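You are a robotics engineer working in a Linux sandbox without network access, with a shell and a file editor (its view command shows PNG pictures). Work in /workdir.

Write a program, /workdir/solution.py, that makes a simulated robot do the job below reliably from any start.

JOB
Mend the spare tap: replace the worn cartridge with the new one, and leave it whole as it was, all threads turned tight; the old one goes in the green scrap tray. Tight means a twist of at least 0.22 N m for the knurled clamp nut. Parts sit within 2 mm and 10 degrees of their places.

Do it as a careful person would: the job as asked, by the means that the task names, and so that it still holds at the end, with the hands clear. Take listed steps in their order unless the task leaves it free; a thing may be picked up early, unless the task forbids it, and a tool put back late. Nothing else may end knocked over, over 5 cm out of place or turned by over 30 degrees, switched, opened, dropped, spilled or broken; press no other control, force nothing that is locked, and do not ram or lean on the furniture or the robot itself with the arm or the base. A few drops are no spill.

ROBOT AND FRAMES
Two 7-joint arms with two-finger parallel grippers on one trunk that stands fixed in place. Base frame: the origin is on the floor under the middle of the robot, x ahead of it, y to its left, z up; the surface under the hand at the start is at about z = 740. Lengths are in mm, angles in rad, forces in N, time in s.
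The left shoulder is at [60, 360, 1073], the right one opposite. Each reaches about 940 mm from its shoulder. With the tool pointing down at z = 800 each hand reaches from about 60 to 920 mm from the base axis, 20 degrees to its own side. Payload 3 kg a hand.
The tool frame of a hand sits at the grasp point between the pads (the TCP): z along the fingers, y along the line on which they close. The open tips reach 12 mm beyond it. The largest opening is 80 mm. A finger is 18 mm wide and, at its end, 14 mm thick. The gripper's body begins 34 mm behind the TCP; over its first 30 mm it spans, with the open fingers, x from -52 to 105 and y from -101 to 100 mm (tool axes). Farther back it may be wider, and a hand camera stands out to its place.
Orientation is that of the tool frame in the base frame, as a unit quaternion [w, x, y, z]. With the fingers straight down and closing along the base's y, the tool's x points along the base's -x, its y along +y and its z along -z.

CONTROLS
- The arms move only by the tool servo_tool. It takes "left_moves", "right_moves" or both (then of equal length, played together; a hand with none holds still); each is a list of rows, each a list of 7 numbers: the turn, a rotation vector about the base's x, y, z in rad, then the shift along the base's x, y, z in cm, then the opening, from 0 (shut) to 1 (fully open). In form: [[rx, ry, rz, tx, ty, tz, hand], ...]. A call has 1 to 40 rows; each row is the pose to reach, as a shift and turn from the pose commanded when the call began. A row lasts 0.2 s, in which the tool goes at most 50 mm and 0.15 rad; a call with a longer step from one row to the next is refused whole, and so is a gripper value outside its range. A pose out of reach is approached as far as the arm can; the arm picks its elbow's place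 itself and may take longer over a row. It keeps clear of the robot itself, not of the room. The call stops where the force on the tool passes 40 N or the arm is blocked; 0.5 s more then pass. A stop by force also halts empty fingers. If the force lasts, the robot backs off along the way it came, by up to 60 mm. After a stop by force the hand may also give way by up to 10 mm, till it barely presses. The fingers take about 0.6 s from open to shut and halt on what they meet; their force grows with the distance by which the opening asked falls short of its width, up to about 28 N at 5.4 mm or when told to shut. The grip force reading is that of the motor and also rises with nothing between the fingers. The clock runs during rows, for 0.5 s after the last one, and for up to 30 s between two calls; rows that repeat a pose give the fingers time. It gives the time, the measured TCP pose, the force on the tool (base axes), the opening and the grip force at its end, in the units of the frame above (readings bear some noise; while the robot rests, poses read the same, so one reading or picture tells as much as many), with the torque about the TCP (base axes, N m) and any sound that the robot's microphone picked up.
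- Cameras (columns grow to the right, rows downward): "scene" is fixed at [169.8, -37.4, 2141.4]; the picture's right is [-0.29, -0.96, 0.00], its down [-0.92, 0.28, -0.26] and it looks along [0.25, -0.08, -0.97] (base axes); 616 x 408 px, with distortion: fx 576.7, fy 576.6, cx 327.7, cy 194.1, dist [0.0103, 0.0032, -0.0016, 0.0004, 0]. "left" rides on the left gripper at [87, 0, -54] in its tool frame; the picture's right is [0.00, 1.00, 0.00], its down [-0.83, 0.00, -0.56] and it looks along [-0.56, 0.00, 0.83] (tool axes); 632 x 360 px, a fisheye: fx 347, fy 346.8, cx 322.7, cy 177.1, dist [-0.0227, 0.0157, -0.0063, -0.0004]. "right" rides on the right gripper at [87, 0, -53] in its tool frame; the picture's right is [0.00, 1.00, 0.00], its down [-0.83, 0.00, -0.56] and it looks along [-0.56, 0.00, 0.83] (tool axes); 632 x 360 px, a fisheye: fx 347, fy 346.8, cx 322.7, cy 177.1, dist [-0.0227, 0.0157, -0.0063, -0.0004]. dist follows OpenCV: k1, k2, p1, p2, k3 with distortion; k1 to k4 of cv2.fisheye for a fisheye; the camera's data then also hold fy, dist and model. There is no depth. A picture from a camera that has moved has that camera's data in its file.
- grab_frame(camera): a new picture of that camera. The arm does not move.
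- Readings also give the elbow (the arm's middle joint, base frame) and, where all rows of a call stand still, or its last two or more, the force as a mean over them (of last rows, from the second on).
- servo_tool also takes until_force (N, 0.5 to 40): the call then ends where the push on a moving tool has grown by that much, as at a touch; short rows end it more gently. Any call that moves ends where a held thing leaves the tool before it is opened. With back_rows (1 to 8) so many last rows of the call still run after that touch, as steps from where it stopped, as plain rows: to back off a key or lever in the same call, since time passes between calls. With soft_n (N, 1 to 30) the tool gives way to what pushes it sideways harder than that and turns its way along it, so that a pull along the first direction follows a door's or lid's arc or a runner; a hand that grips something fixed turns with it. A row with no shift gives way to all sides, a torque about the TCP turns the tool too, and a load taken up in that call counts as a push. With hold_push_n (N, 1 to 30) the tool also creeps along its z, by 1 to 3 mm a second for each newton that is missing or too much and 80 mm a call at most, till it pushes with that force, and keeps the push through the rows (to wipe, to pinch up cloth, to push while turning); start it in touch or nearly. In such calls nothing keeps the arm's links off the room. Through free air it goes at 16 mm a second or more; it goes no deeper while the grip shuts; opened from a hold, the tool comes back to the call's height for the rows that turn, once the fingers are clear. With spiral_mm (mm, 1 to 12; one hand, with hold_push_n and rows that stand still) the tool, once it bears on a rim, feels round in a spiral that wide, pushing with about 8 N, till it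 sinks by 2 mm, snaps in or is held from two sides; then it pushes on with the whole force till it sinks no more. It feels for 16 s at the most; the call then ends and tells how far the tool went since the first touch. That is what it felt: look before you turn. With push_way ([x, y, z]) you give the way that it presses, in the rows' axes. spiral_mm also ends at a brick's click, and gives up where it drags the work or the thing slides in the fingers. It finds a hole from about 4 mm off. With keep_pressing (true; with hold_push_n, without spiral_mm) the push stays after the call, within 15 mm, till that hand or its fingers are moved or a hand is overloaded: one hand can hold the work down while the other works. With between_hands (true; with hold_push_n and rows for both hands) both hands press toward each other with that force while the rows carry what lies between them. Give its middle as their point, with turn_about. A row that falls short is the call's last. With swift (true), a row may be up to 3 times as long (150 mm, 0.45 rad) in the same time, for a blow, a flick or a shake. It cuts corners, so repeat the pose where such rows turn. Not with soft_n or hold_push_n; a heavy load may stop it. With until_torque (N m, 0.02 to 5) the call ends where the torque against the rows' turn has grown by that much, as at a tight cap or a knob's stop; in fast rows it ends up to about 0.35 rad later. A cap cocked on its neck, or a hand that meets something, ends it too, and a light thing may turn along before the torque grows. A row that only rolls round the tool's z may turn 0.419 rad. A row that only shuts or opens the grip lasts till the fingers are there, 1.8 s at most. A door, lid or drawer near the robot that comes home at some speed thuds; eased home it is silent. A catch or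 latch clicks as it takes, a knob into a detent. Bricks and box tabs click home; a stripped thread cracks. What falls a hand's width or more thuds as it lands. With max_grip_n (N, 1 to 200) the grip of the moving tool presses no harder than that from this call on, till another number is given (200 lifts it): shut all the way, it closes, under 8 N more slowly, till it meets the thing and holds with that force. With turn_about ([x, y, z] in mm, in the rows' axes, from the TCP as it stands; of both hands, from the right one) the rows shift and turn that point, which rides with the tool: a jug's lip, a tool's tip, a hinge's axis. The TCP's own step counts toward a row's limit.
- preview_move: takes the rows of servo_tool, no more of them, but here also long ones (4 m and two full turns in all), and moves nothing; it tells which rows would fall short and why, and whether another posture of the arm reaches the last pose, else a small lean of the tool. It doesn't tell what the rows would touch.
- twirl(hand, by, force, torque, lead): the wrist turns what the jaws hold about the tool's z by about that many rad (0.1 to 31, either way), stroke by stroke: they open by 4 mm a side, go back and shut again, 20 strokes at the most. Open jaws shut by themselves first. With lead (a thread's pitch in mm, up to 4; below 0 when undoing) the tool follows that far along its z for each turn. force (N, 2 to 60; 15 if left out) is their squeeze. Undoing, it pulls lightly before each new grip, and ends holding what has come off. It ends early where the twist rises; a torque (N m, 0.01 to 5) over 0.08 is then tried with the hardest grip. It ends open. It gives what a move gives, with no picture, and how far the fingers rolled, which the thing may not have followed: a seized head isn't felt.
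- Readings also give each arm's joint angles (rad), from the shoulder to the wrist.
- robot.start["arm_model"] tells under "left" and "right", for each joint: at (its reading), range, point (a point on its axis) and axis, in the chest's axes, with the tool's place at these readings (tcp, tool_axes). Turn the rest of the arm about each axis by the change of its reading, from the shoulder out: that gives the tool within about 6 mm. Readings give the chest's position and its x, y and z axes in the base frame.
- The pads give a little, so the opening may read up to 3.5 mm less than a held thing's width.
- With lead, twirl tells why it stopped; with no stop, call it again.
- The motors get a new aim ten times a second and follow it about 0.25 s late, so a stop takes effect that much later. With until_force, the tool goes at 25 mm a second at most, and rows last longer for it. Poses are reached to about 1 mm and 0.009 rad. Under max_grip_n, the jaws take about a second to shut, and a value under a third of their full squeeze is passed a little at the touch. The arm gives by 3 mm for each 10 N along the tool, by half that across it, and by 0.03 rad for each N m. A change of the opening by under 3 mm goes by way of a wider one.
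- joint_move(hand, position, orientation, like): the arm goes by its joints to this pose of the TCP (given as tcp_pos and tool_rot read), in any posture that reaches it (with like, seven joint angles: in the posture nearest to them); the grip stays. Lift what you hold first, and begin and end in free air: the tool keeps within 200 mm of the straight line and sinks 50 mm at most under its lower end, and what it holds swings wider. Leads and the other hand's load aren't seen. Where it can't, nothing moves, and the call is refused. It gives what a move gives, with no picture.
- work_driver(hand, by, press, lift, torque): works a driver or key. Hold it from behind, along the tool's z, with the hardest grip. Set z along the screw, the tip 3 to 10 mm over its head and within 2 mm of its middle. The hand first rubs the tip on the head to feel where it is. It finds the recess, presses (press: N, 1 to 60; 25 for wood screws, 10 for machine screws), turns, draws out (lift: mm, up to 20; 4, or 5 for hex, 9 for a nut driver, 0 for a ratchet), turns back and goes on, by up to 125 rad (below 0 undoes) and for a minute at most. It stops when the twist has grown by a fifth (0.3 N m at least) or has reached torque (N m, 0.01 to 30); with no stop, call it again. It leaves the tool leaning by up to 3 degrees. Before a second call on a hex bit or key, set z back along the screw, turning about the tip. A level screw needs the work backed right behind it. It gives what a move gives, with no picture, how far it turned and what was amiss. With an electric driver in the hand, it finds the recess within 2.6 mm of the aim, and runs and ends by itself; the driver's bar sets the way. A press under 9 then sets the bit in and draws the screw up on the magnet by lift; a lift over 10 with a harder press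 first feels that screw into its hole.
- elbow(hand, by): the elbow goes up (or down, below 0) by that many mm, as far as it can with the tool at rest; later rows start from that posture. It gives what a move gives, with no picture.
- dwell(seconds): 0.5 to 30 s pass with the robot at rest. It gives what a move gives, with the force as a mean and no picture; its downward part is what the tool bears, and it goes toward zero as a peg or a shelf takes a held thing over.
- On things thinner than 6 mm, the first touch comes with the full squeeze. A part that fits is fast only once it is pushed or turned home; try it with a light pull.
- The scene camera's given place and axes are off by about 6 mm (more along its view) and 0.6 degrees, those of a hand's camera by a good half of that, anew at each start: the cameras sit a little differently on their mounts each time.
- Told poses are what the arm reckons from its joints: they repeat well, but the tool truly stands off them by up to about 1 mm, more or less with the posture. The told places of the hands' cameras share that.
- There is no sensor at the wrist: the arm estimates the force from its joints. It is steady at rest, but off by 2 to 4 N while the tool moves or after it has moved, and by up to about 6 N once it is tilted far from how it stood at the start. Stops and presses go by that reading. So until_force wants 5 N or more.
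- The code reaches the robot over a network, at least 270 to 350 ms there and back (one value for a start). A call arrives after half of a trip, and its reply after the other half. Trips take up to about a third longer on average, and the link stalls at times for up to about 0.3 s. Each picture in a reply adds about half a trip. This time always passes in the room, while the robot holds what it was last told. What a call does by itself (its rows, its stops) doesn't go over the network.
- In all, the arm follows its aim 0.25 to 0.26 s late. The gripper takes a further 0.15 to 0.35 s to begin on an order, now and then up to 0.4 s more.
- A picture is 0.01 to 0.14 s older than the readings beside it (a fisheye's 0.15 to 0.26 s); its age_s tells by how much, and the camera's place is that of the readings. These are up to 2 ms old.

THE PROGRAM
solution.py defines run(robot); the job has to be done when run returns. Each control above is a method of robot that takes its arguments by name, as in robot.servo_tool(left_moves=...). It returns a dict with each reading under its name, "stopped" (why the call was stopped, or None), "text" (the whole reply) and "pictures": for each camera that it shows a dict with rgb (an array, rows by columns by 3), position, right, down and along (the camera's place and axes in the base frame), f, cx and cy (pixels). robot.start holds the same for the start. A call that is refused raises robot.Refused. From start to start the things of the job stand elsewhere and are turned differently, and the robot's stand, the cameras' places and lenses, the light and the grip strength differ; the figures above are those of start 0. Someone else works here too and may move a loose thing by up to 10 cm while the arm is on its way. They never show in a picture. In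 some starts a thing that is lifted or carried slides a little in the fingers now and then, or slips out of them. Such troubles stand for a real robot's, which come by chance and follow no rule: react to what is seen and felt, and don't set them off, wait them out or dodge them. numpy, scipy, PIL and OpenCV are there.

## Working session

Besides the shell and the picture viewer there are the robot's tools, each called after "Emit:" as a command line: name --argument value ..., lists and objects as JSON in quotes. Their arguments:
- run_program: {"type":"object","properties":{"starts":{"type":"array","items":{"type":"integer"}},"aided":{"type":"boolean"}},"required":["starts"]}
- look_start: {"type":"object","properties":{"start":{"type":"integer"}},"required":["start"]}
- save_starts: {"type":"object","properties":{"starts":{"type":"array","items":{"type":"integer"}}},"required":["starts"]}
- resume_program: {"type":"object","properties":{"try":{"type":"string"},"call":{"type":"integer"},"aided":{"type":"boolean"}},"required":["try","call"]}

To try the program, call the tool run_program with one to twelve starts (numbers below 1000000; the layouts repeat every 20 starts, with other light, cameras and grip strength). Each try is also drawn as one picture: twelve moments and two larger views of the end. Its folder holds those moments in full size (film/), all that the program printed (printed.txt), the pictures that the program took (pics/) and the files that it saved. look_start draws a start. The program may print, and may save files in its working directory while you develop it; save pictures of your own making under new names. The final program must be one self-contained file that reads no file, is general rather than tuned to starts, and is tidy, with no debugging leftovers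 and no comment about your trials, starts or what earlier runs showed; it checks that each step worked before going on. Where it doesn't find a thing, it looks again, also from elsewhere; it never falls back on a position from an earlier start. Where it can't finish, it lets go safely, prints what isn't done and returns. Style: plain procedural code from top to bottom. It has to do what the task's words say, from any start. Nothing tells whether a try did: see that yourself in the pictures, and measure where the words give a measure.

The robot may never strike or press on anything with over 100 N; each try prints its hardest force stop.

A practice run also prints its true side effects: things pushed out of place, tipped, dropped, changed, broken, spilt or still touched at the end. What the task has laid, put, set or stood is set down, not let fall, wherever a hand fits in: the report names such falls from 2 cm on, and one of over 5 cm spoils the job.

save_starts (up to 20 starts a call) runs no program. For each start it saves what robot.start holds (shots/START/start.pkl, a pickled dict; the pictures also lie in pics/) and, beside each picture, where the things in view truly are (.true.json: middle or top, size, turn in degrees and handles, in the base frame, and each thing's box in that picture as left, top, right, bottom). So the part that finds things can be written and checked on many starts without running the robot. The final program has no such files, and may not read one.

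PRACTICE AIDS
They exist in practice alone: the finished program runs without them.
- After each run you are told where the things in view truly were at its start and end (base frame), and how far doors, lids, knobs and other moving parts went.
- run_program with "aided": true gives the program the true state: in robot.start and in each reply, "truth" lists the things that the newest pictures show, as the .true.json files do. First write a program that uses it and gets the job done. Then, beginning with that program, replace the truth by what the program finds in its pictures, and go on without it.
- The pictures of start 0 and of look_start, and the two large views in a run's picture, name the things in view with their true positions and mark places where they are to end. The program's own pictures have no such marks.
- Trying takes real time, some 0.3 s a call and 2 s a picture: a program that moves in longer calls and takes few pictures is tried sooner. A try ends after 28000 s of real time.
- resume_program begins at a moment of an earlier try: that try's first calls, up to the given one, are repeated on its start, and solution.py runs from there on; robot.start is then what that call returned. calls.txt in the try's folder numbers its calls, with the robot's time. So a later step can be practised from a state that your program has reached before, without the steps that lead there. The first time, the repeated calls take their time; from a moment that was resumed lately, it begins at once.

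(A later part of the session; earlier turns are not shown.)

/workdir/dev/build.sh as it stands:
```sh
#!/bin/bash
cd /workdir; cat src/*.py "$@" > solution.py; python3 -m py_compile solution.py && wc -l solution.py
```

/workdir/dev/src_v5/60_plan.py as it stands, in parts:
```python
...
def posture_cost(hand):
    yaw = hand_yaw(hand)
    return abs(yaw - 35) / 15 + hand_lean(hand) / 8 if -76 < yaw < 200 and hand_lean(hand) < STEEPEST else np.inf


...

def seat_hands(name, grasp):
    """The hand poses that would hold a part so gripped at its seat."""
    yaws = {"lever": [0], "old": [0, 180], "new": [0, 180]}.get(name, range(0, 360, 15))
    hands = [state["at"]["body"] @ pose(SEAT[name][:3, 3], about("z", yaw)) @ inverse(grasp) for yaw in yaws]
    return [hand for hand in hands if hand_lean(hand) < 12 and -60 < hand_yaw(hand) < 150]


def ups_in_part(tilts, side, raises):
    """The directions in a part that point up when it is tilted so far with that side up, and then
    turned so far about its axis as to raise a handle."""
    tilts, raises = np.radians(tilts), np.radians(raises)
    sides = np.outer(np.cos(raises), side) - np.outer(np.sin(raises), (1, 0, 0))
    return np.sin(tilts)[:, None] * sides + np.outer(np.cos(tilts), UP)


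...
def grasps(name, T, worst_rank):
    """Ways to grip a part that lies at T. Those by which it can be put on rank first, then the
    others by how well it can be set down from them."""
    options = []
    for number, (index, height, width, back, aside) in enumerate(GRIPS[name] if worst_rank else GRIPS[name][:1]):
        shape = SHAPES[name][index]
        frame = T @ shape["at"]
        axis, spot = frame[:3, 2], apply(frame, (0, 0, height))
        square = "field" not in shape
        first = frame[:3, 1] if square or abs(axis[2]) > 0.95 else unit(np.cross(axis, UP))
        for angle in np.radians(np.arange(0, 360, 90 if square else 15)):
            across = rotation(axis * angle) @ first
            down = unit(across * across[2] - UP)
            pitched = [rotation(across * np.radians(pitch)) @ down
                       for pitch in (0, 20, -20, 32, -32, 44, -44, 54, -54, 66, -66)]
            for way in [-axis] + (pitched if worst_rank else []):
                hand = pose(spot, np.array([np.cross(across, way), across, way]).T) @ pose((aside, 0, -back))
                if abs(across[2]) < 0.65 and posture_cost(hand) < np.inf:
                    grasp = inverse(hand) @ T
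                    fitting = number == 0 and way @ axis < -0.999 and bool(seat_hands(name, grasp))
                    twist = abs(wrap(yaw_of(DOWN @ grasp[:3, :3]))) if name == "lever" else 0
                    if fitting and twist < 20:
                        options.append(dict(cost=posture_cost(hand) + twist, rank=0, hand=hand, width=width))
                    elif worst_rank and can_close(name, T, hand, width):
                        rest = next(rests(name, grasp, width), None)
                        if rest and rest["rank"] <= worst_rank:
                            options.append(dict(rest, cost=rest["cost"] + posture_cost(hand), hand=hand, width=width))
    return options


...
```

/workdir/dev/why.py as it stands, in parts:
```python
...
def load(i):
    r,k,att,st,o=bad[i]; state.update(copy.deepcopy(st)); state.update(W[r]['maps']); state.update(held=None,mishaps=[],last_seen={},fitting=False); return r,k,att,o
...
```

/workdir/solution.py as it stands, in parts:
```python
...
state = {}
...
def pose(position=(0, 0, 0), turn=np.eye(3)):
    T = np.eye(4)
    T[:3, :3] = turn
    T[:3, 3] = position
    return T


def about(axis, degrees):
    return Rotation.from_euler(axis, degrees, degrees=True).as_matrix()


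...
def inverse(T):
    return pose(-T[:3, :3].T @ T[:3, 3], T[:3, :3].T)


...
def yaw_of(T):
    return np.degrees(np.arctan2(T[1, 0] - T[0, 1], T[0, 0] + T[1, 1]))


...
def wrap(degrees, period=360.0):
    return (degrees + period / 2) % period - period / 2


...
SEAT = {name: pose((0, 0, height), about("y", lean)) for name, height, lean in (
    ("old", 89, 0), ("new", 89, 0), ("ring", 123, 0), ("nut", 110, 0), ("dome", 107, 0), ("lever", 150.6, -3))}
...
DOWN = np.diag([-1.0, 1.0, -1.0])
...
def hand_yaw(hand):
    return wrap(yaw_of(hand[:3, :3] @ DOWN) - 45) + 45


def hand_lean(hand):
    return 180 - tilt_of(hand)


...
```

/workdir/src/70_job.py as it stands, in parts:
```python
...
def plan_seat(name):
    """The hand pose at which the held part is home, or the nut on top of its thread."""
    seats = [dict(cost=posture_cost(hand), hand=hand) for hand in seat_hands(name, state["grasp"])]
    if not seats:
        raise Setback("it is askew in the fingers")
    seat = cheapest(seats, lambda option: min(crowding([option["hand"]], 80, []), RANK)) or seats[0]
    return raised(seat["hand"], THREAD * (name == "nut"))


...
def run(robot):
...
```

```bash
cd /workdir; python3 - <<'E'
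import pickle,cv2,numpy as np
def crop(run,i,key,size=60):
    N=pickle.load(open(f'runs/{run}/data.pkl','rb')); n=N[i]; rgb=n['pic']['rgb']
    cx,cy=322,262
    p=cv2.copyMakeBorder(rgb,size,size,size,size,0)[cy:cy+2*size,cx:cx+2*size]
    im=cv2.resize(p,(420,420),interpolation=cv2.INTER_CUBIC)[...,::-1].copy()
    cv2.putText(im,f"{run[4:]} {n['tag']} {n['truth'][key]['yaw']}",(4,16),0,0.5,(0,255,255),1); return im
def idx(run,tag): 
    N=pickle.load(open(f'runs/{run}/data.pkl','rb')); return [i for i,n in enumerate(N) if n['tag']==tag]
ims=[crop(r,idx(r,'pick new')[1],'new',90) for r in ('034_start40','034_start41','034_start42','034_start43','034_start45','034_start47')]
cv2.imwrite('dev/a.png',np.vstack([np.hstack(ims[:3]),np.hstack(ims[3:])]))
N=pickle.load(open('runs/034_start40/data.pkl','rb'))
cv2.imwrite('dev/b.png',cv2.resize(N[0]['pic']['rgb'][...,::-1],None,fx=2,fy=2,interpolation=cv2.INTER_CUBIC))
E
```

```text
(no output)
```

View /workdir/dev/a.png

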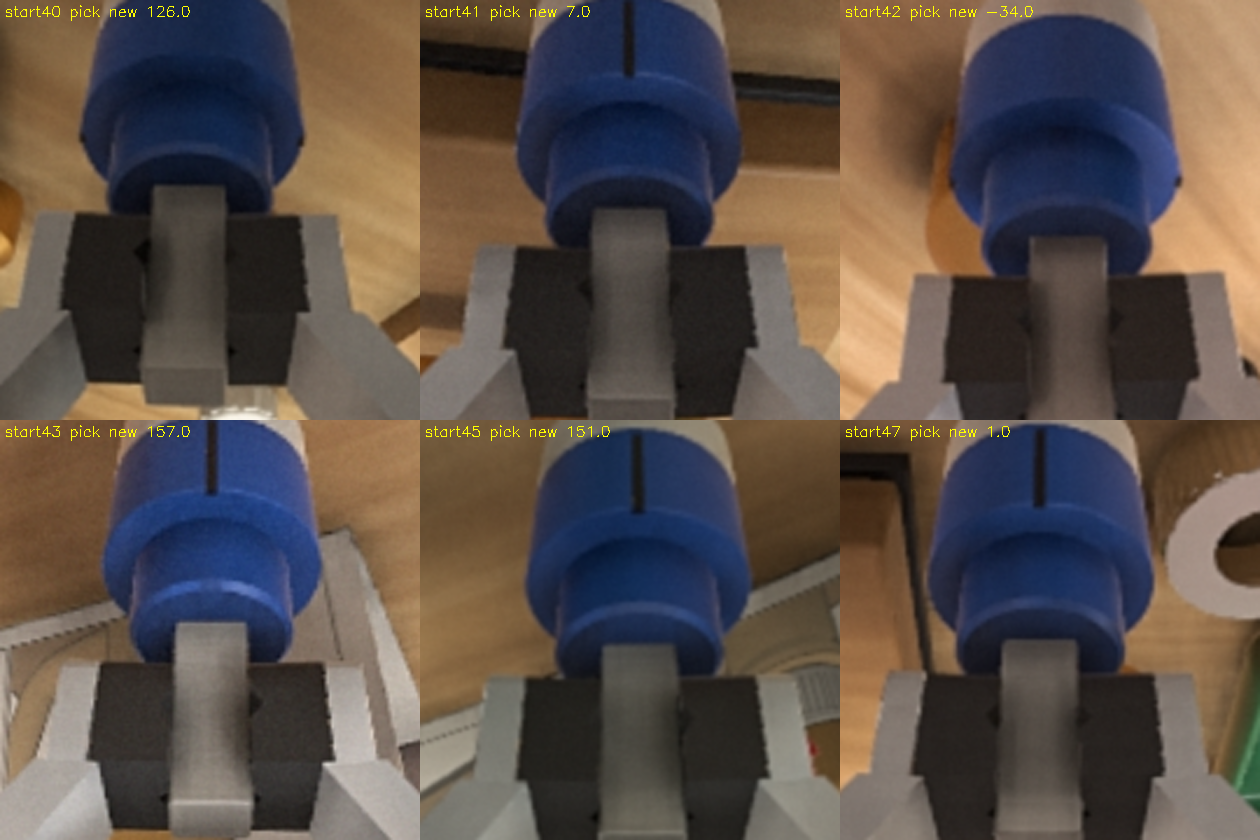

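View /workdir/dev/b.png

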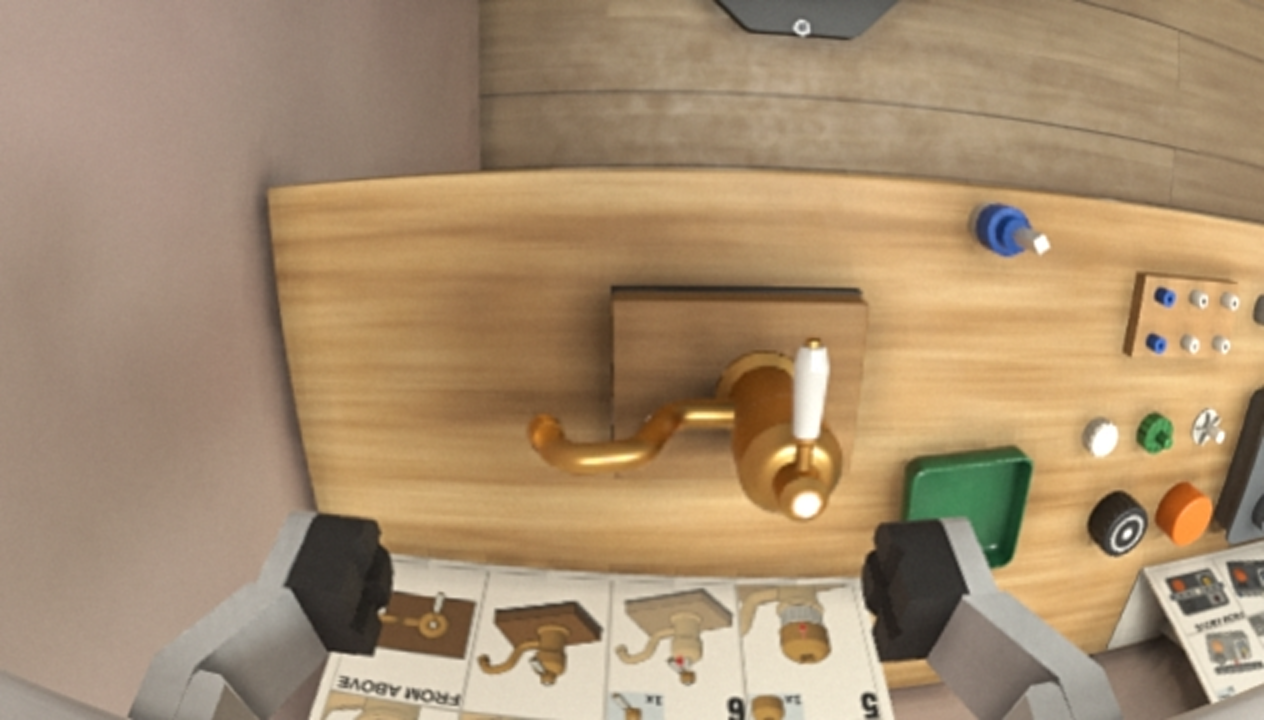

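```bash
cd /workdir; python3 - <<'E'
p='src/60_plan.py'; s=open(p).read()
old=s[s.index('def seat_hands('):s.index('def ups_in_part')]
new='''def seatings(name, grasp):
    """Ways to hold a part so gripped at its seat. The dome and the ring, though round, are best turned as they were."""
    yaws = {"lever": [0], "old": [0, 180], "new": [0, 180]}.get(name, range(0, 360, 15))
    return [dict(cost=posture_cost(hand) + 8 * (yaw != 0 and name in ("dome", "ring")), hand=hand) for yaw in yaws
            for hand in [state["at"]["body"] @ pose(SEAT[name][:3, 3], about("z", yaw)) @ inverse(grasp)]
            if hand_lean(hand) < 12 and -60 < hand_yaw(hand) < 150]


'''
s=s.replace(old,new)
old='''                    fitting = number == 0 and way @ axis < -0.999 and bool(seat_hands(name, grasp))
                    twist = abs(wrap(yaw_of(DOWN @ grasp[:3, :3]))) if name == "lever" else 0
                    if fitting and twist < 20:
                        options.append(dict(cost=posture_cost(hand) + twist, rank=0, hand=hand, width=width))
'''
new='''                    seats = seatings(name, grasp) if number == 0 and way @ axis < -0.999 else []
                    twist = abs(wrap(yaw_of(DOWN @ grasp[:3, :3]))) if name == "lever" else 0
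                    if seats and twist < 20:
                        cost = posture_cost(hand) + twist + min(seat["cost"] for seat in seats) / 2
                        options.append(dict(cost=cost, rank=0, hand=hand, width=width))
'''
assert old in s; s=s.replace(old,new); open(p,'w').write(s)
p='src/70_job.py'; s=open(p).read()
old='''    seats = [dict(cost=posture_cost(hand), hand=hand) for hand in seat_hands(name, state["grasp"])]
'''
assert old in s; s=s.replace(old,'''    seats = seatings(name, state["grasp"])
''').replace('seat_hands(','seatings(')
open(p,'w').write(s)
E
grep -n "seat_hands" src/* dev/hook.py dev/t.py; dev/build.sh; awk 'length>120' solution.py; cat src/10_shapes.py src/30_vision.py src/40_search.py
```

```text
1763 solution.py
# ---------------------------------------------------------------- shapes

CELL = 0.25


def lattice(*axes):
    return np.stack(np.meshgrid(*axes, indexing="ij"), axis=-1).reshape(-1, len(axes)).astype(float)


def circle(radius, height, spacing=9.0):
    angle = np.linspace(0, 2 * np.pi, max(12, int(2 * np.pi * radius / spacing)), endpoint=False)
    return np.c_[radius * np.cos(angle), radius * np.sin(angle), angle * 0 + height]


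def turned(profile, at=np.eye(4), drawn=True, spacing=9.0):
    """A solid of revolution. Its profile lists radius, height and how the circle there shows:
    1 as a line, 0 only against the background, -1 never."""
    corners = np.array(profile, float)
    radius, low, high = corners[:, 0].max(), corners[:, 1].min(), corners[:, 1].max()
    field = np.zeros((int((high - low + 4) / CELL), int((radius + 2) / CELL)), np.uint8)
    cv2.fillPoly(field, [np.round((corners[:, :2] - [0, low - 2]) / CELL).astype(np.int32)], 1)
    field = (ndimage.distance_transform_edt(1 - field) - ndimage.distance_transform_edt(field)) * CELL
    skin = [circle(*(start + share * (end - start)), spacing)
            for start, end in zip(corners[:, :2], np.roll(corners[:, :2], -1, axis=0)) if start[0] or end[0]
            for share in np.arange(0, 1, spacing / (np.linalg.norm(end - start) + 1e-6))]
    return dict(at=at, drawn=drawn, profile=corners, field=field, skin=np.concatenate(skin),
                low=np.array([-radius, -radius, low]), high=np.array([radius, radius, high]))


def block(low, high, at=np.eye(4), drawn=True, spacing=9.0):
    low, high = np.array(low, float), np.array(high, float)
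    grid = lattice(*(np.linspace(a, b, int((b - a) / spacing) + 2) for a, b in zip(low, high)))
    return dict(at=at, drawn=drawn, low=low, high=high, skin=grid[((grid == low) | (grid == high)).any(1)])


def rod(start, end, radius, drawn=True):
    way = np.subtract(end, start, dtype=float)
    length = np.linalg.norm(way)
    return turned([(0, 0, 0), (radius, 0, -1), (radius, length, -1), (0, length, 0)],
                  pose(start, swing(UP, way / length)), drawn)


def placed(shapes, T, drawn=True):
    return [dict(shape, at=T @ shape["at"], drawn=drawn and shape["drawn"]) for shape in shapes]


def skin_of(shapes):
    return np.concatenate([apply(shape["at"], shape["skin"]) for shape in shapes])


def local_distance(shape, points):
    if "field" not in shape:
        out = np.maximum(shape["low"] - points, points - shape["high"])
        return np.linalg.norm(np.maximum(out, 0), axis=-1) + np.minimum(out.max(-1), 0)
    field = shape["field"]
    column = np.hypot(points[..., 0], points[..., 1]) / CELL
    row = (points[..., 2] - shape["low"][2] + 2) / CELL
    near_column = np.minimum(column, field.shape[1] - 1)
    near_row = np.clip(row, 0, field.shape[0] - 1)
    inner = field[np.round(near_row).astype(int), np.round(near_column).astype(int)]
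    beyond = np.hypot(column - near_column, row - near_row) * CELL
    return np.where(beyond > 0, np.hypot(inner, beyond), inner)


def distance(shapes, points):
    """Distance from each point to the nearest of the shapes, below 0 inside one."""
    return np.min([local_distance(shape, apply(inverse(shape["at"]), points)) for shape in shapes], axis=0)


def hidden(shapes, points, eye):
    """Which of the points are covered by one of the shapes, seen from the eye."""
    covered = np.zeros(len(points), bool)
    for shape in shapes:
        back = inverse(shape["at"])
        start = apply(back, points)
        way = apply(back, eye) - start + 1e-9
        first, second = (shape["low"] + 0.3 - start) / way, (shape["high"] - 0.3 - start) / way
        enter = np.maximum(np.minimum(first, second).max(1), 0)
        leave = np.minimum(np.maximum(first, second).min(1), 1)
        hit = np.flatnonzero((enter < leave) & ~covered)
        if "field" in shape and len(hit):
            steps = enter[hit, None] + (leave - enter)[hit, None] * np.linspace(0, 1, 40)
            inside = local_distance(shape, start[hit, None] + steps[..., None] * way[hit, None])
            hit = hit[inside.min(1) < -0.55]
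        covered[hit] = True
    return covered


def line_points(start, end, spacing):
    count = max(1, int(round(np.linalg.norm(end - start) / spacing)))
    share = (np.arange(count)[:, None] + 0.5) / count
    return start + share * (end - start), np.tile(unit(end - start), (count, 1))


def turned_lines(shape, eye, spacing):
    profile = shape["profile"]
    sides = np.roll(profile[:, :2], -1, axis=0) - profile[:, :2]
    normals = unit(sides[:, ::-1] * [1, -1])
    eye_radius, eye_angle = np.hypot(eye[0], eye[1]), np.arctan2(eye[1], eye[0])
    lines = []
    for i, (radius, height, shows) in enumerate(profile):
        if radius > 0 and shows >= 0:
            count = max(8, int(2 * np.pi * radius / spacing))
            angle = (np.arange(count) + 0.5) * 2 * np.pi / count
            out = eye_radius * np.cos(angle - eye_angle) - radius
            before, after = (n[0] * out + n[1] * (eye[2] - height) > 0 for n in (normals[i - 1], normals[i]))
            angle = angle[(before | after) if shows else (before != after)]
            lines.append((np.c_[radius * np.cos(angle), radius * np.sin(angle), angle * 0 + height],
                          np.c_[-np.sin(angle), np.cos(angle), angle * 0]))
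        if radius > 0 and normals[i, 0] > 0.05 and np.linalg.norm(sides[i]) > spacing / 2:
            cosine = (radius - normals[i, 1] * (eye[2] - height) / normals[i, 0]) / (eye_radius + 1e-9)
            for side in (-1, 1) if abs(cosine) < 1 else ():
                angle = eye_angle + side * np.arccos(cosine)
                ends = [np.array([r * np.cos(angle), r * np.sin(angle), z])
                        for r, z in (profile[i, :2], profile[i, :2] + sides[i])]
                lines.append(line_points(*ends, spacing))
    return lines


def block_lines(shape, eye, spacing):
    bounds = np.array([shape["low"], shape["high"]])
    facing = np.array([eye < bounds[0], eye > bounds[1]])
    lines = []
    for along in range(3):
        a, b = (along + 1) % 3, (along + 2) % 3
        for i, j in ((0, 0), (0, 1), (1, 0), (1, 1)):
            if facing[i, a] or facing[j, b]:
                ends = bounds.copy()
                ends[:, a], ends[:, b] = bounds[i, a], bounds[j, b]
                length = bounds[1, along] - bounds[0, along]
                lines.append(line_points(*ends, max(spacing, length / 25)))
    return lines


def outline(shapes, eye, others, spacing):
    """Points on the lines that the shapes show to the eye, and the lines' directions there."""
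    points, ways = [], []
    for shape in shapes:
        if shape["drawn"]:
            lines_of = turned_lines if "field" in shape else block_lines
            for spots, way in lines_of(shape, apply(inverse(shape["at"]), eye), spacing):
                points.append(apply(shape["at"], spots))
                ways.append(way @ shape["at"][:3, :3].T)
    points, ways = np.concatenate(points), np.concatenate(ways)
    seen = ~hidden(shapes + others, points, eye)
    return points[seen], ways[seen]


# ---------------------------------------------------------------- pictures

EDGE = 0.05
STANDING = (30, 30, 1e-3, 1e-5, 1e-5, 0.3)
ANYHOW = (10, 10, 10, 0.2, 0.2, 0.2)


def make_shot(picture, hand, width):
    """A picture with what the fits need of it: its camera, its colours and its edges."""
    image = cv2.GaussianBlur(np.log(picture["rgb"].astype(np.float32) + 20), (0, 0), 0.8)
    axes = np.array([picture["right"], picture["down"], picture["along"]], float).T
    dx, dy = (cv2.Scharr(image, cv2.CV_32F, *order, scale=1 / 32) for order in ((1, 0), (0, 1)))
    red, green, blue = np.log(np.maximum(np.exp(image) - 16, 4)).transpose(2, 0, 1)
    return dict(camera=pose(picture["position"], Rotation.from_matrix(axes).as_matrix()),
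                focal=np.array([picture["f"], picture["fy"]]), centre=np.array([picture["cx"], picture["cy"]]),
                dist=np.array(picture["dist"], float), fingers=finger_shapes(hand, width),
                tints=np.dstack([green, red - green, blue - green]),
                edges=np.dstack([(dx * dx - dy * dy).sum(2), (2 * dx * dy).sum(2)]))


def camera_of(shot):
    return shot["camera"] @ state["mount"]


def project(shot, points):
    """Pixels of points in a fisheye picture."""
    local = apply(inverse(camera_of(shot)), points)
    radius = np.hypot(local[..., 0], local[..., 1]) + 1e-9
    angle = np.minimum(np.arctan2(radius, local[..., 2]), 1.3)
    bent = angle * np.polyval([*shot["dist"][::-1], 1], angle * angle)
    return local[..., :2] * (bent / radius)[..., None] * shot["focal"] + shot["centre"]


def in_picture(shot, pixels, margin=3):
    size = np.array(shot["tints"].shape[1::-1])
    return np.all((pixels > margin) & (pixels < size - 1 - margin), axis=-1)


def sample(image, pixels):
    rows, columns = pixels[..., 1].ravel(), pixels[..., 0].ravel()
    layers = [ndimage.map_coordinates(layer, [rows, columns], order=1, mode="nearest")
              for layer in np.atleast_3d(image).transpose(2, 0, 1)]
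    return np.stack(layers, axis=-1).reshape(pixels.shape[:-1] + image.shape[2:])


def seen_lines(shapes, shot, others, spacing_px=4.0):
    """The shapes' visible line points, their pixels and the lines' normals in the picture."""
    eye = camera_of(shot)[:3, 3]
    spacing = spacing_px * np.linalg.norm(shapes[0]["at"][:3, 3] - eye) / shot["focal"][0]
    points, ways = outline(shapes, eye, others + shot["fingers"], spacing)
    pixels = project(shot, points)
    normals = unit(project(shot, points + 0.1 * ways) - pixels)[:, ::-1] * [1, -1]
    keep = in_picture(shot, pixels)
    return points[keep], pixels[keep], normals[keep]


def edge_profiles(shot, pixels, normals, offsets):
    """How strongly the picture changes across each line, at these offsets from it."""
    along = normals[:, ::-1] * [1, -1]
    spots = pixels[:, None] + offsets[None, :, None] * normals[:, None]
    edges = sum(sample(shot["edges"], spots + side * along[:, None]) for side in (-1.5, 0, 1.5)) / 3
    doubled = np.c_[normals[:, 0] ** 2 - normals[:, 1] ** 2, 2 * normals[:, 0] * normals[:, 1]]
    across = np.einsum("ijk,ik->ij", edges, doubled)
    return np.sqrt(np.maximum(2 * across - np.linalg.norm(edges, axis=2), 0))


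def nearest_edges(shot, pixels, normals, reach):
    """For each line point, the offset of the likeliest edge near it and how clear that edge is."""
    offsets = np.arange(-2.5 * reach - 1, 2.5 * reach + 1.1, 0.5)
    strength = ndimage.gaussian_filter1d(edge_profiles(shot, pixels, normals, offsets), 1.0, axis=1)
    before, middle, after = strength[:, :-2], strength[:, 1:-1], strength[:, 2:]
    clear = np.where((middle >= before) & (middle > after), middle ** 2 / (middle ** 2 + EDGE ** 2), 0)
    best = np.argmax(clear * np.exp(-0.5 * (offsets[1:-1] / reach) ** 2), axis=1)
    pick = np.arange(len(pixels)), best
    bend = np.minimum(before[pick] - 2 * middle[pick] + after[pick], -1e-9)
    return offsets[1:-1][best] + np.clip(0.25 * (before[pick] - after[pick]) / bend, -0.5, 0.5), clear[pick]


def support(shapes, shots, others):
    """The share of the shapes' lines that the pictures bear out, and the number of points tried."""
    total, count = 0.0, 0
    for shot in shots:
        points, pixels, normals = seen_lines(shapes, shot, others)
        if len(points):
            offset, clear = nearest_edges(shot, pixels, normals, 1.0)
            total += np.sum(np.sqrt(clear) * np.exp(-0.5 * (offset / 0.9) ** 2))
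            count += len(points)
    return total / (count + 5), count


def likeness(tints, colour):
    low, high = np.array(COLOURS[colour]) + state["wood"]
    beyond = np.maximum(np.maximum(low - tints, tints - high), 0) / (0.15, 0.04, 0.04)
    return np.exp(-0.5 * (beyond ** 2).sum(-1))


def colour_match(name, T, shots, others):
    """The share of a thing's visible spots that have its colour; a half if none can be seen."""
    colour, spots = SPOTS[name]
    spots = apply(T, spots)
    if name == "nut":  # it mirrors the wood, but for where it faces up
        spots = spots[distance(placed(SHAPES[name], T), spots + 2 * UP) > 1.3]
    matches = [[0.5, 0.5]]
    for shot in shots:
        pixels = project(shot, spots)
        covers = placed(SHAPES[name], T) + others + shot["fingers"]
        seen = in_picture(shot, pixels) & ~hidden(covers, spots, camera_of(shot)[:3, 3])
        matches.append(likeness(sample(shot["tints"], pixels[seen]), colour))
    return np.concatenate(matches).mean()


def fit(shapes, T, shots, others, freedom, reaches=(6, 4, 2.5, 1.5, 1), axes=np.eye(3), mount_freedom=(1e-5,) * 6):
    """Move the shapes from the pose T until their lines lie on the edges in the pictures.

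    freedom is how far they may be off: shifts along and turns about the axes. With
    mount_freedom, the camera's seat on the hand is corrected as well.
    """
    stiffness = 1 / np.r_[freedom, mount_freedom] ** 2
    moved = np.zeros(12)
    for reach in reaches:
        slopes, gaps, weights = [], [], []
        for shot in shots:
            points, pixels, normals = seen_lines(placed(shapes, T), shot, others)
            if len(points):
                offset, clear = nearest_edges(shot, pixels, normals, reach)
                slope = np.stack([((project(shot, points + 0.01 * axis) - pixels) * normals).sum(1) * 100
                                  for axis in np.eye(3)], axis=1)
                camera = camera_of(shot)
                slopes.append(np.c_[slope @ axes, np.cross(points - T[:3, 3], slope) @ axes, -slope @ camera[:3, :3],
                                    -np.cross(points - camera[:3, 3], slope) @ camera[:3, :3]])
                gaps.append(offset)
                weights.append(clear)
        if not slopes:
            break
        slopes, gaps, weights = (np.concatenate(a) for a in (slopes, gaps, weights))
        step = np.zeros(12)
        for scale in (1.0, 0.8, 0.6, 0.5, 0.5):
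            weight = weights / (1 + ((gaps - slopes @ step) / (scale * reach)) ** 2) ** 2 / reach ** 2
            step = np.linalg.solve(slopes.T @ (slopes * weight[:, None]) + np.diag(stiffness),
                                   slopes.T @ (gaps * weight) - stiffness * moved)
        moved += step
        T = pose(T[:3, 3] + axes @ step[:3], rotation(axes @ step[3:6]) @ T[:3, :3])
        state["mount"] = state["mount"] @ pose(step[6:9], rotation(step[9:]))
    return T


# ---------------------------------------------------------------- finding things in pictures

MAP_CELL = 4.0
MAP_CORNER = np.array([150.0, -850.0])
MAP_SIZE = (250, 320)
CHARTS = ("to_clutter", "to_edge", "to_tall")


def tap_shapes():
    """The body with all that sits on it, in the body's own frame."""
    return SHAPES["body"] + [shape for name in state["stack"] for shape in placed(SHAPES[name], SEAT[name])]


def shapes_of(name):
    return tap_shapes() if name == "body" else SHAPES[name]


def pose_of(name):
    if name == state["held"]:
        return state["hand"] @ state["grasp"]
    if name in state["stack"]:
        return state["at"]["body"] @ SEAT[name]
    return state["at"][name]


def middle_of(name, T):
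    return apply(T, SPOTS[name][1].mean(0))


def is_known(name):
    return name in state["at"] or name in state["stack"] or name == state["held"]


def scene(*without):
    """The shapes of all things whose places are known, but for those named."""
    names = [name for name in [*state["at"], state["held"]] if name and name not in without]
    return [shape for name in names for shape in placed(shapes_of(name), pose_of(name))]


def floor_at(point):
    """Height of what a thing would stand on there: the tap's board, the tray or the bench."""
    for name, index in (("body", 1), ("tray", 0)):
        if name in state["at"]:
            plate = SHAPES[name][index]
            local = apply(inverse(state["at"][name]), point)[:2]
            if np.all((local > plate["low"][:2]) & (local < plate["high"][:2])):
                return TABLE + plate["high"][2]
    return TABLE


def quality(name, T, shots):
    """How well the pictures show the thing at this pose, from 0 to 1."""
    others = scene(name)
    share, count = support(placed(shapes_of(name), T), shots, others)
    return share * (0.55 + 0.45 * colour_match(name, T, shots, others)) * min(1.0, count / 30)


def cover_mask(shot, shapes):
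    mask = np.zeros(shot["tints"].shape[:2], np.uint8)
    for shape in shapes:
        cv2.fillConvexPoly(mask, cv2.convexHull(np.round(project(shot, skin_of([shape]))).astype(np.int32)), 1)
    return cv2.dilate(mask, np.ones((5, 5), np.uint8)) > 0


def bench_mask(shot):
    """The pixels that look at the bench where it was charted as bare."""
    flat = (np.indices(shot["tints"].shape[:2])[::-1].transpose(1, 2, 0) - shot["centre"]) / shot["focal"]
    angle, camera = np.linalg.norm(flat, axis=2, keepdims=True), camera_of(shot)
    rays = np.dstack([unit(flat) * np.sin(angle), np.cos(angle)]) @ camera[:3, :3].T
    points = camera[:3, 3] + rays * (TABLE - camera[2, 3]) / np.minimum(rays[..., 2:], -1e-3)
    return np.min([on_map(key, points) for key in CHARTS], axis=0) > 4


def colour_seeds(name, shots, heights, count):
    """Places that have the thing's colour in the pictures, the likeliest first."""
    colour, spots = SPOTS[name]
    size = 0.5 * np.linalg.norm(spots - spots.mean(0), axis=1).mean()
    axes = np.arange(280, 950, 6.0), np.arange(-700, 300, 6.0), TABLE + np.array(heights, float)
    places = lattice(*axes)
    known = [shape for shape in scene(name) if "field" in shape]
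    votes, views = np.zeros(len(places)), np.zeros(len(places))
    for shot in shots:
        match = likeness(shot["tints"], colour)
        match = np.where(bench_mask(shot) & ~cover_mask(shot, known), match, np.minimum(match, 0.2))
        blur = size * shot["focal"][0] / (camera_of(shot)[2, 3] - TABLE)
        blobs = cv2.GaussianBlur(match, (0, 0), blur) - 0.8 * cv2.GaussianBlur(match, (0, 0), 3 * blur)
        pixels = project(shot, places)
        seen = in_picture(shot, pixels)
        seen[seen] = sample(cover_mask(shot, shot["fingers"]).astype(np.float32), pixels[seen]) < 0.5
        votes[seen] += np.sqrt(np.maximum(sample(blobs, pixels[seen]), 0))
        views += seen
    votes /= views + 0.5
    seeds = []
    while len(seeds) < count and votes.max() > 0.08:
        seeds.append(places[np.argmax(votes)])
        votes[np.linalg.norm(places - seeds[-1], axis=1) < 20 + 2 * size] = 0
    return seeds


def attitudes(name, kind):
    """Orientations to try: "standing", "resting" in any way that is stable, or "leaning" anyhow."""
    yaws = np.arange(0, 360, 15)
    if name == "lever":
        rolls = {"standing": [0], "resting": [0, 90, -90, 130, -130, 180], "leaning": [0, 90, -90, 180]}[kind]
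        slopes = [-50, -20, 20, 50] if kind == "leaning" else [0]
        return [about("xyz", (roll, slope, yaw)) for roll in rolls for slope in slopes for yaw in yaws]
    upright = [about("z", yaw) for yaw in {"body": yaws, "tray": yaws[:6], "old": yaws[:6:2],
                                           "new": yaws[:6:2]}.get(name, [0])]
    tilts = {"standing": [], "resting": [90, 180], "leaning": [15, 30, 48, 68, 90, 112, 135, 158, 180]}[kind]
    return upright + [about("yz", (tilt, yaw)) for tilt in tilts
                      for yaw in np.linspace(0, 360, 1 + int(23 * np.sin(np.radians(tilt))), endpoint=False)]


def edge_maps(shot):
    """For eight directions, how near each pixel is to an edge that runs that way."""
    if "maps" not in shot:
        doubled = np.arange(8) * np.pi / 4
        across = shot["edges"] @ np.array([np.cos(doubled), np.sin(doubled)], np.float32)
        power = np.maximum(3 * across - 2 * np.linalg.norm(shot["edges"], axis=2, keepdims=True), 0)
        maps = ndimage.gaussian_filter(np.sqrt(power / (power + EDGE ** 2)), (1, 1, 0))
        maps = ndimage.maximum_filter(maps, (3, 3, 1))
        shot["maps"] = maps - 0.5 * maps.mean(2, keepdims=True)
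    return shot["maps"]


def rough_match(shapes, T, shifts, shots, others):
    """How well the lines meet edges when the shapes are moved from T by each of the shifts."""
    total, count = np.zeros(len(shifts)), 8
    for shot in shots:
        points, pixels, normals = seen_lines(placed(shapes, T), shot, others, 7.0)
        if len(points):
            maps = edge_maps(shot)
            way = np.round(np.arctan2(normals[:, 1], normals[:, 0]) / np.pi * 8).astype(int) % 8
            slide = project(shot, points.mean(0) + shifts) - project(shot, points.mean(0))
            spots = np.clip(np.round(pixels + slide[:, None]).astype(int), 0, np.array(maps.shape[1::-1]) - 1)
            total += maps[spots[..., 1], spots[..., 0], way].sum(1)
            count += len(points)
    return total / count


def search(name, shots, seeds, kind):
    """The best pose of a thing near any of the seeds, and its quality."""
    shapes, others = shapes_of(name), scene(name)
    skin, middle = skin_of(shapes), SPOTS[name][1].mean(0)
    span = np.arange(-18, 19, 3.0 if kind == "leaning" else 2.0)
    shifts = lattice(span, span, span if kind == "leaning" else [0])
    guesses = []
    for seed in seeds:
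        for turn in attitudes(name, kind):
            T = pose(seed - turn @ middle, turn)
            if kind != "leaning":
                T[2, 3] = (TABLE if name in ("body", "tray") else floor_at(seed)) - (skin @ turn[2]).min()
            scores = rough_match(shapes, T, shifts, shots, others if kind == "leaning" else [])
            guesses.append((scores.max(), shifted(T, shifts[scores.argmax()])))
    guesses.sort(key=lambda guess: -guess[0] * (1 + colour_match(name, guess[1], shots[:1], [])))
    best = (0.0, None)
    for _, T in guesses[:3 if kind == "standing" else 10]:
        T = fit(shapes, T, shots, others, STANDING if kind == "standing" else ANYHOW, (4, 3, 2, 1.5, 1))
        depth = max(TABLE - apply(T, skin)[:, 2].min(), -distance(others, apply(T, skin)).min() if others else 0)
        strange, tall = (on_map(key, middle_of(name, T)) < 0 for key in ("to_clutter", "to_tall"))
        score = quality(name, T, shots) - 0.03 * max(0.0, depth - 3) - 0.1 * strange - 0.3 * tall
        if score > best[0]:
            best = (score, T)
    return best


def learn_wood(shots):
    """The bench's colour under this light: the commonest strong tint in reach of the hand."""
    places = lattice(np.arange(400, 760, 6.0), np.arange(-400, 100, 6.0), [TABLE])
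    tints = np.concatenate([sample(shot["tints"], pixels[in_picture(shot, pixels)])
                            for shot in shots for pixels in [project(shot, places)]])
    state["wood"] = np.median(tints[tints[:, 2] < np.percentile(tints[:, 2], 70)], axis=0)


def map_bench(shots):
    """Chart where the bench is bare, and where something tall (the leaflet, a wall) bounds it."""
    cells = lattice(*(np.arange(n) for n in MAP_SIZE)) * MAP_CELL + MAP_CORNER
    places = np.c_[cells, np.full(len(cells), TABLE)]
    wood, views, shaded = (np.zeros(len(places)) for _ in range(3))
    for shot in shots:
        pixels = project(shot, places)
        inside = in_picture(shot, pixels) & (sample(cover_mask(shot, shot["fingers"]) * 1.0, pixels) < 0.5)
        covered = sample(cover_mask(shot, scene()) * 1.0, pixels) > 0.5
        wood += (inside & ~covered) * likeness(sample(shot["tints"], pixels), "wood")
        views += inside & ~covered
        shaded += inside & covered
    under_spout = np.linalg.norm(cells - apply(state["at"]["body"], (0, -140, 0))[:2], axis=1) < 90
    bare = np.where(views > 0, wood > 0.55 * views, shaded > 0) | (distance(scene(), places) < 10) | under_spout
    bare = ndimage.binary_opening(ndimage.median_filter(bare.reshape(MAP_SIZE), 3), iterations=3)
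    tap_row, tap_column = np.round((state["at"]["body"][:2, 3] - MAP_CORNER) / MAP_CELL).astype(int)
    patches = ndimage.label(bare)[0]
    bare = patches == patches[tap_row, tap_column]
    bench = ndimage.binary_fill_holes(ndimage.binary_closing(np.pad(bare, 12), iterations=10))[12:-12, 12:-12]
    tall = ~bench
    tall[:tap_row - 15] = tall[tap_row - 15]
    for key, blocked in zip(CHARTS, (bench & ~bare, ~bench & ~tall, tall)):
        outside, inside = ndimage.distance_transform_edt(~blocked), ndimage.distance_transform_edt(blocked)
        state[key] = np.where(blocked, 0.5 - inside, outside - 0.5) * MAP_CELL


def on_map(key, points):
    return sample(state[key], ((points[..., :2] - MAP_CORNER) / MAP_CELL)[..., ::-1])
```

```bash
cd /workdir; dev/build.sh dev/hook.py
```

```text
1878 solution.py
```

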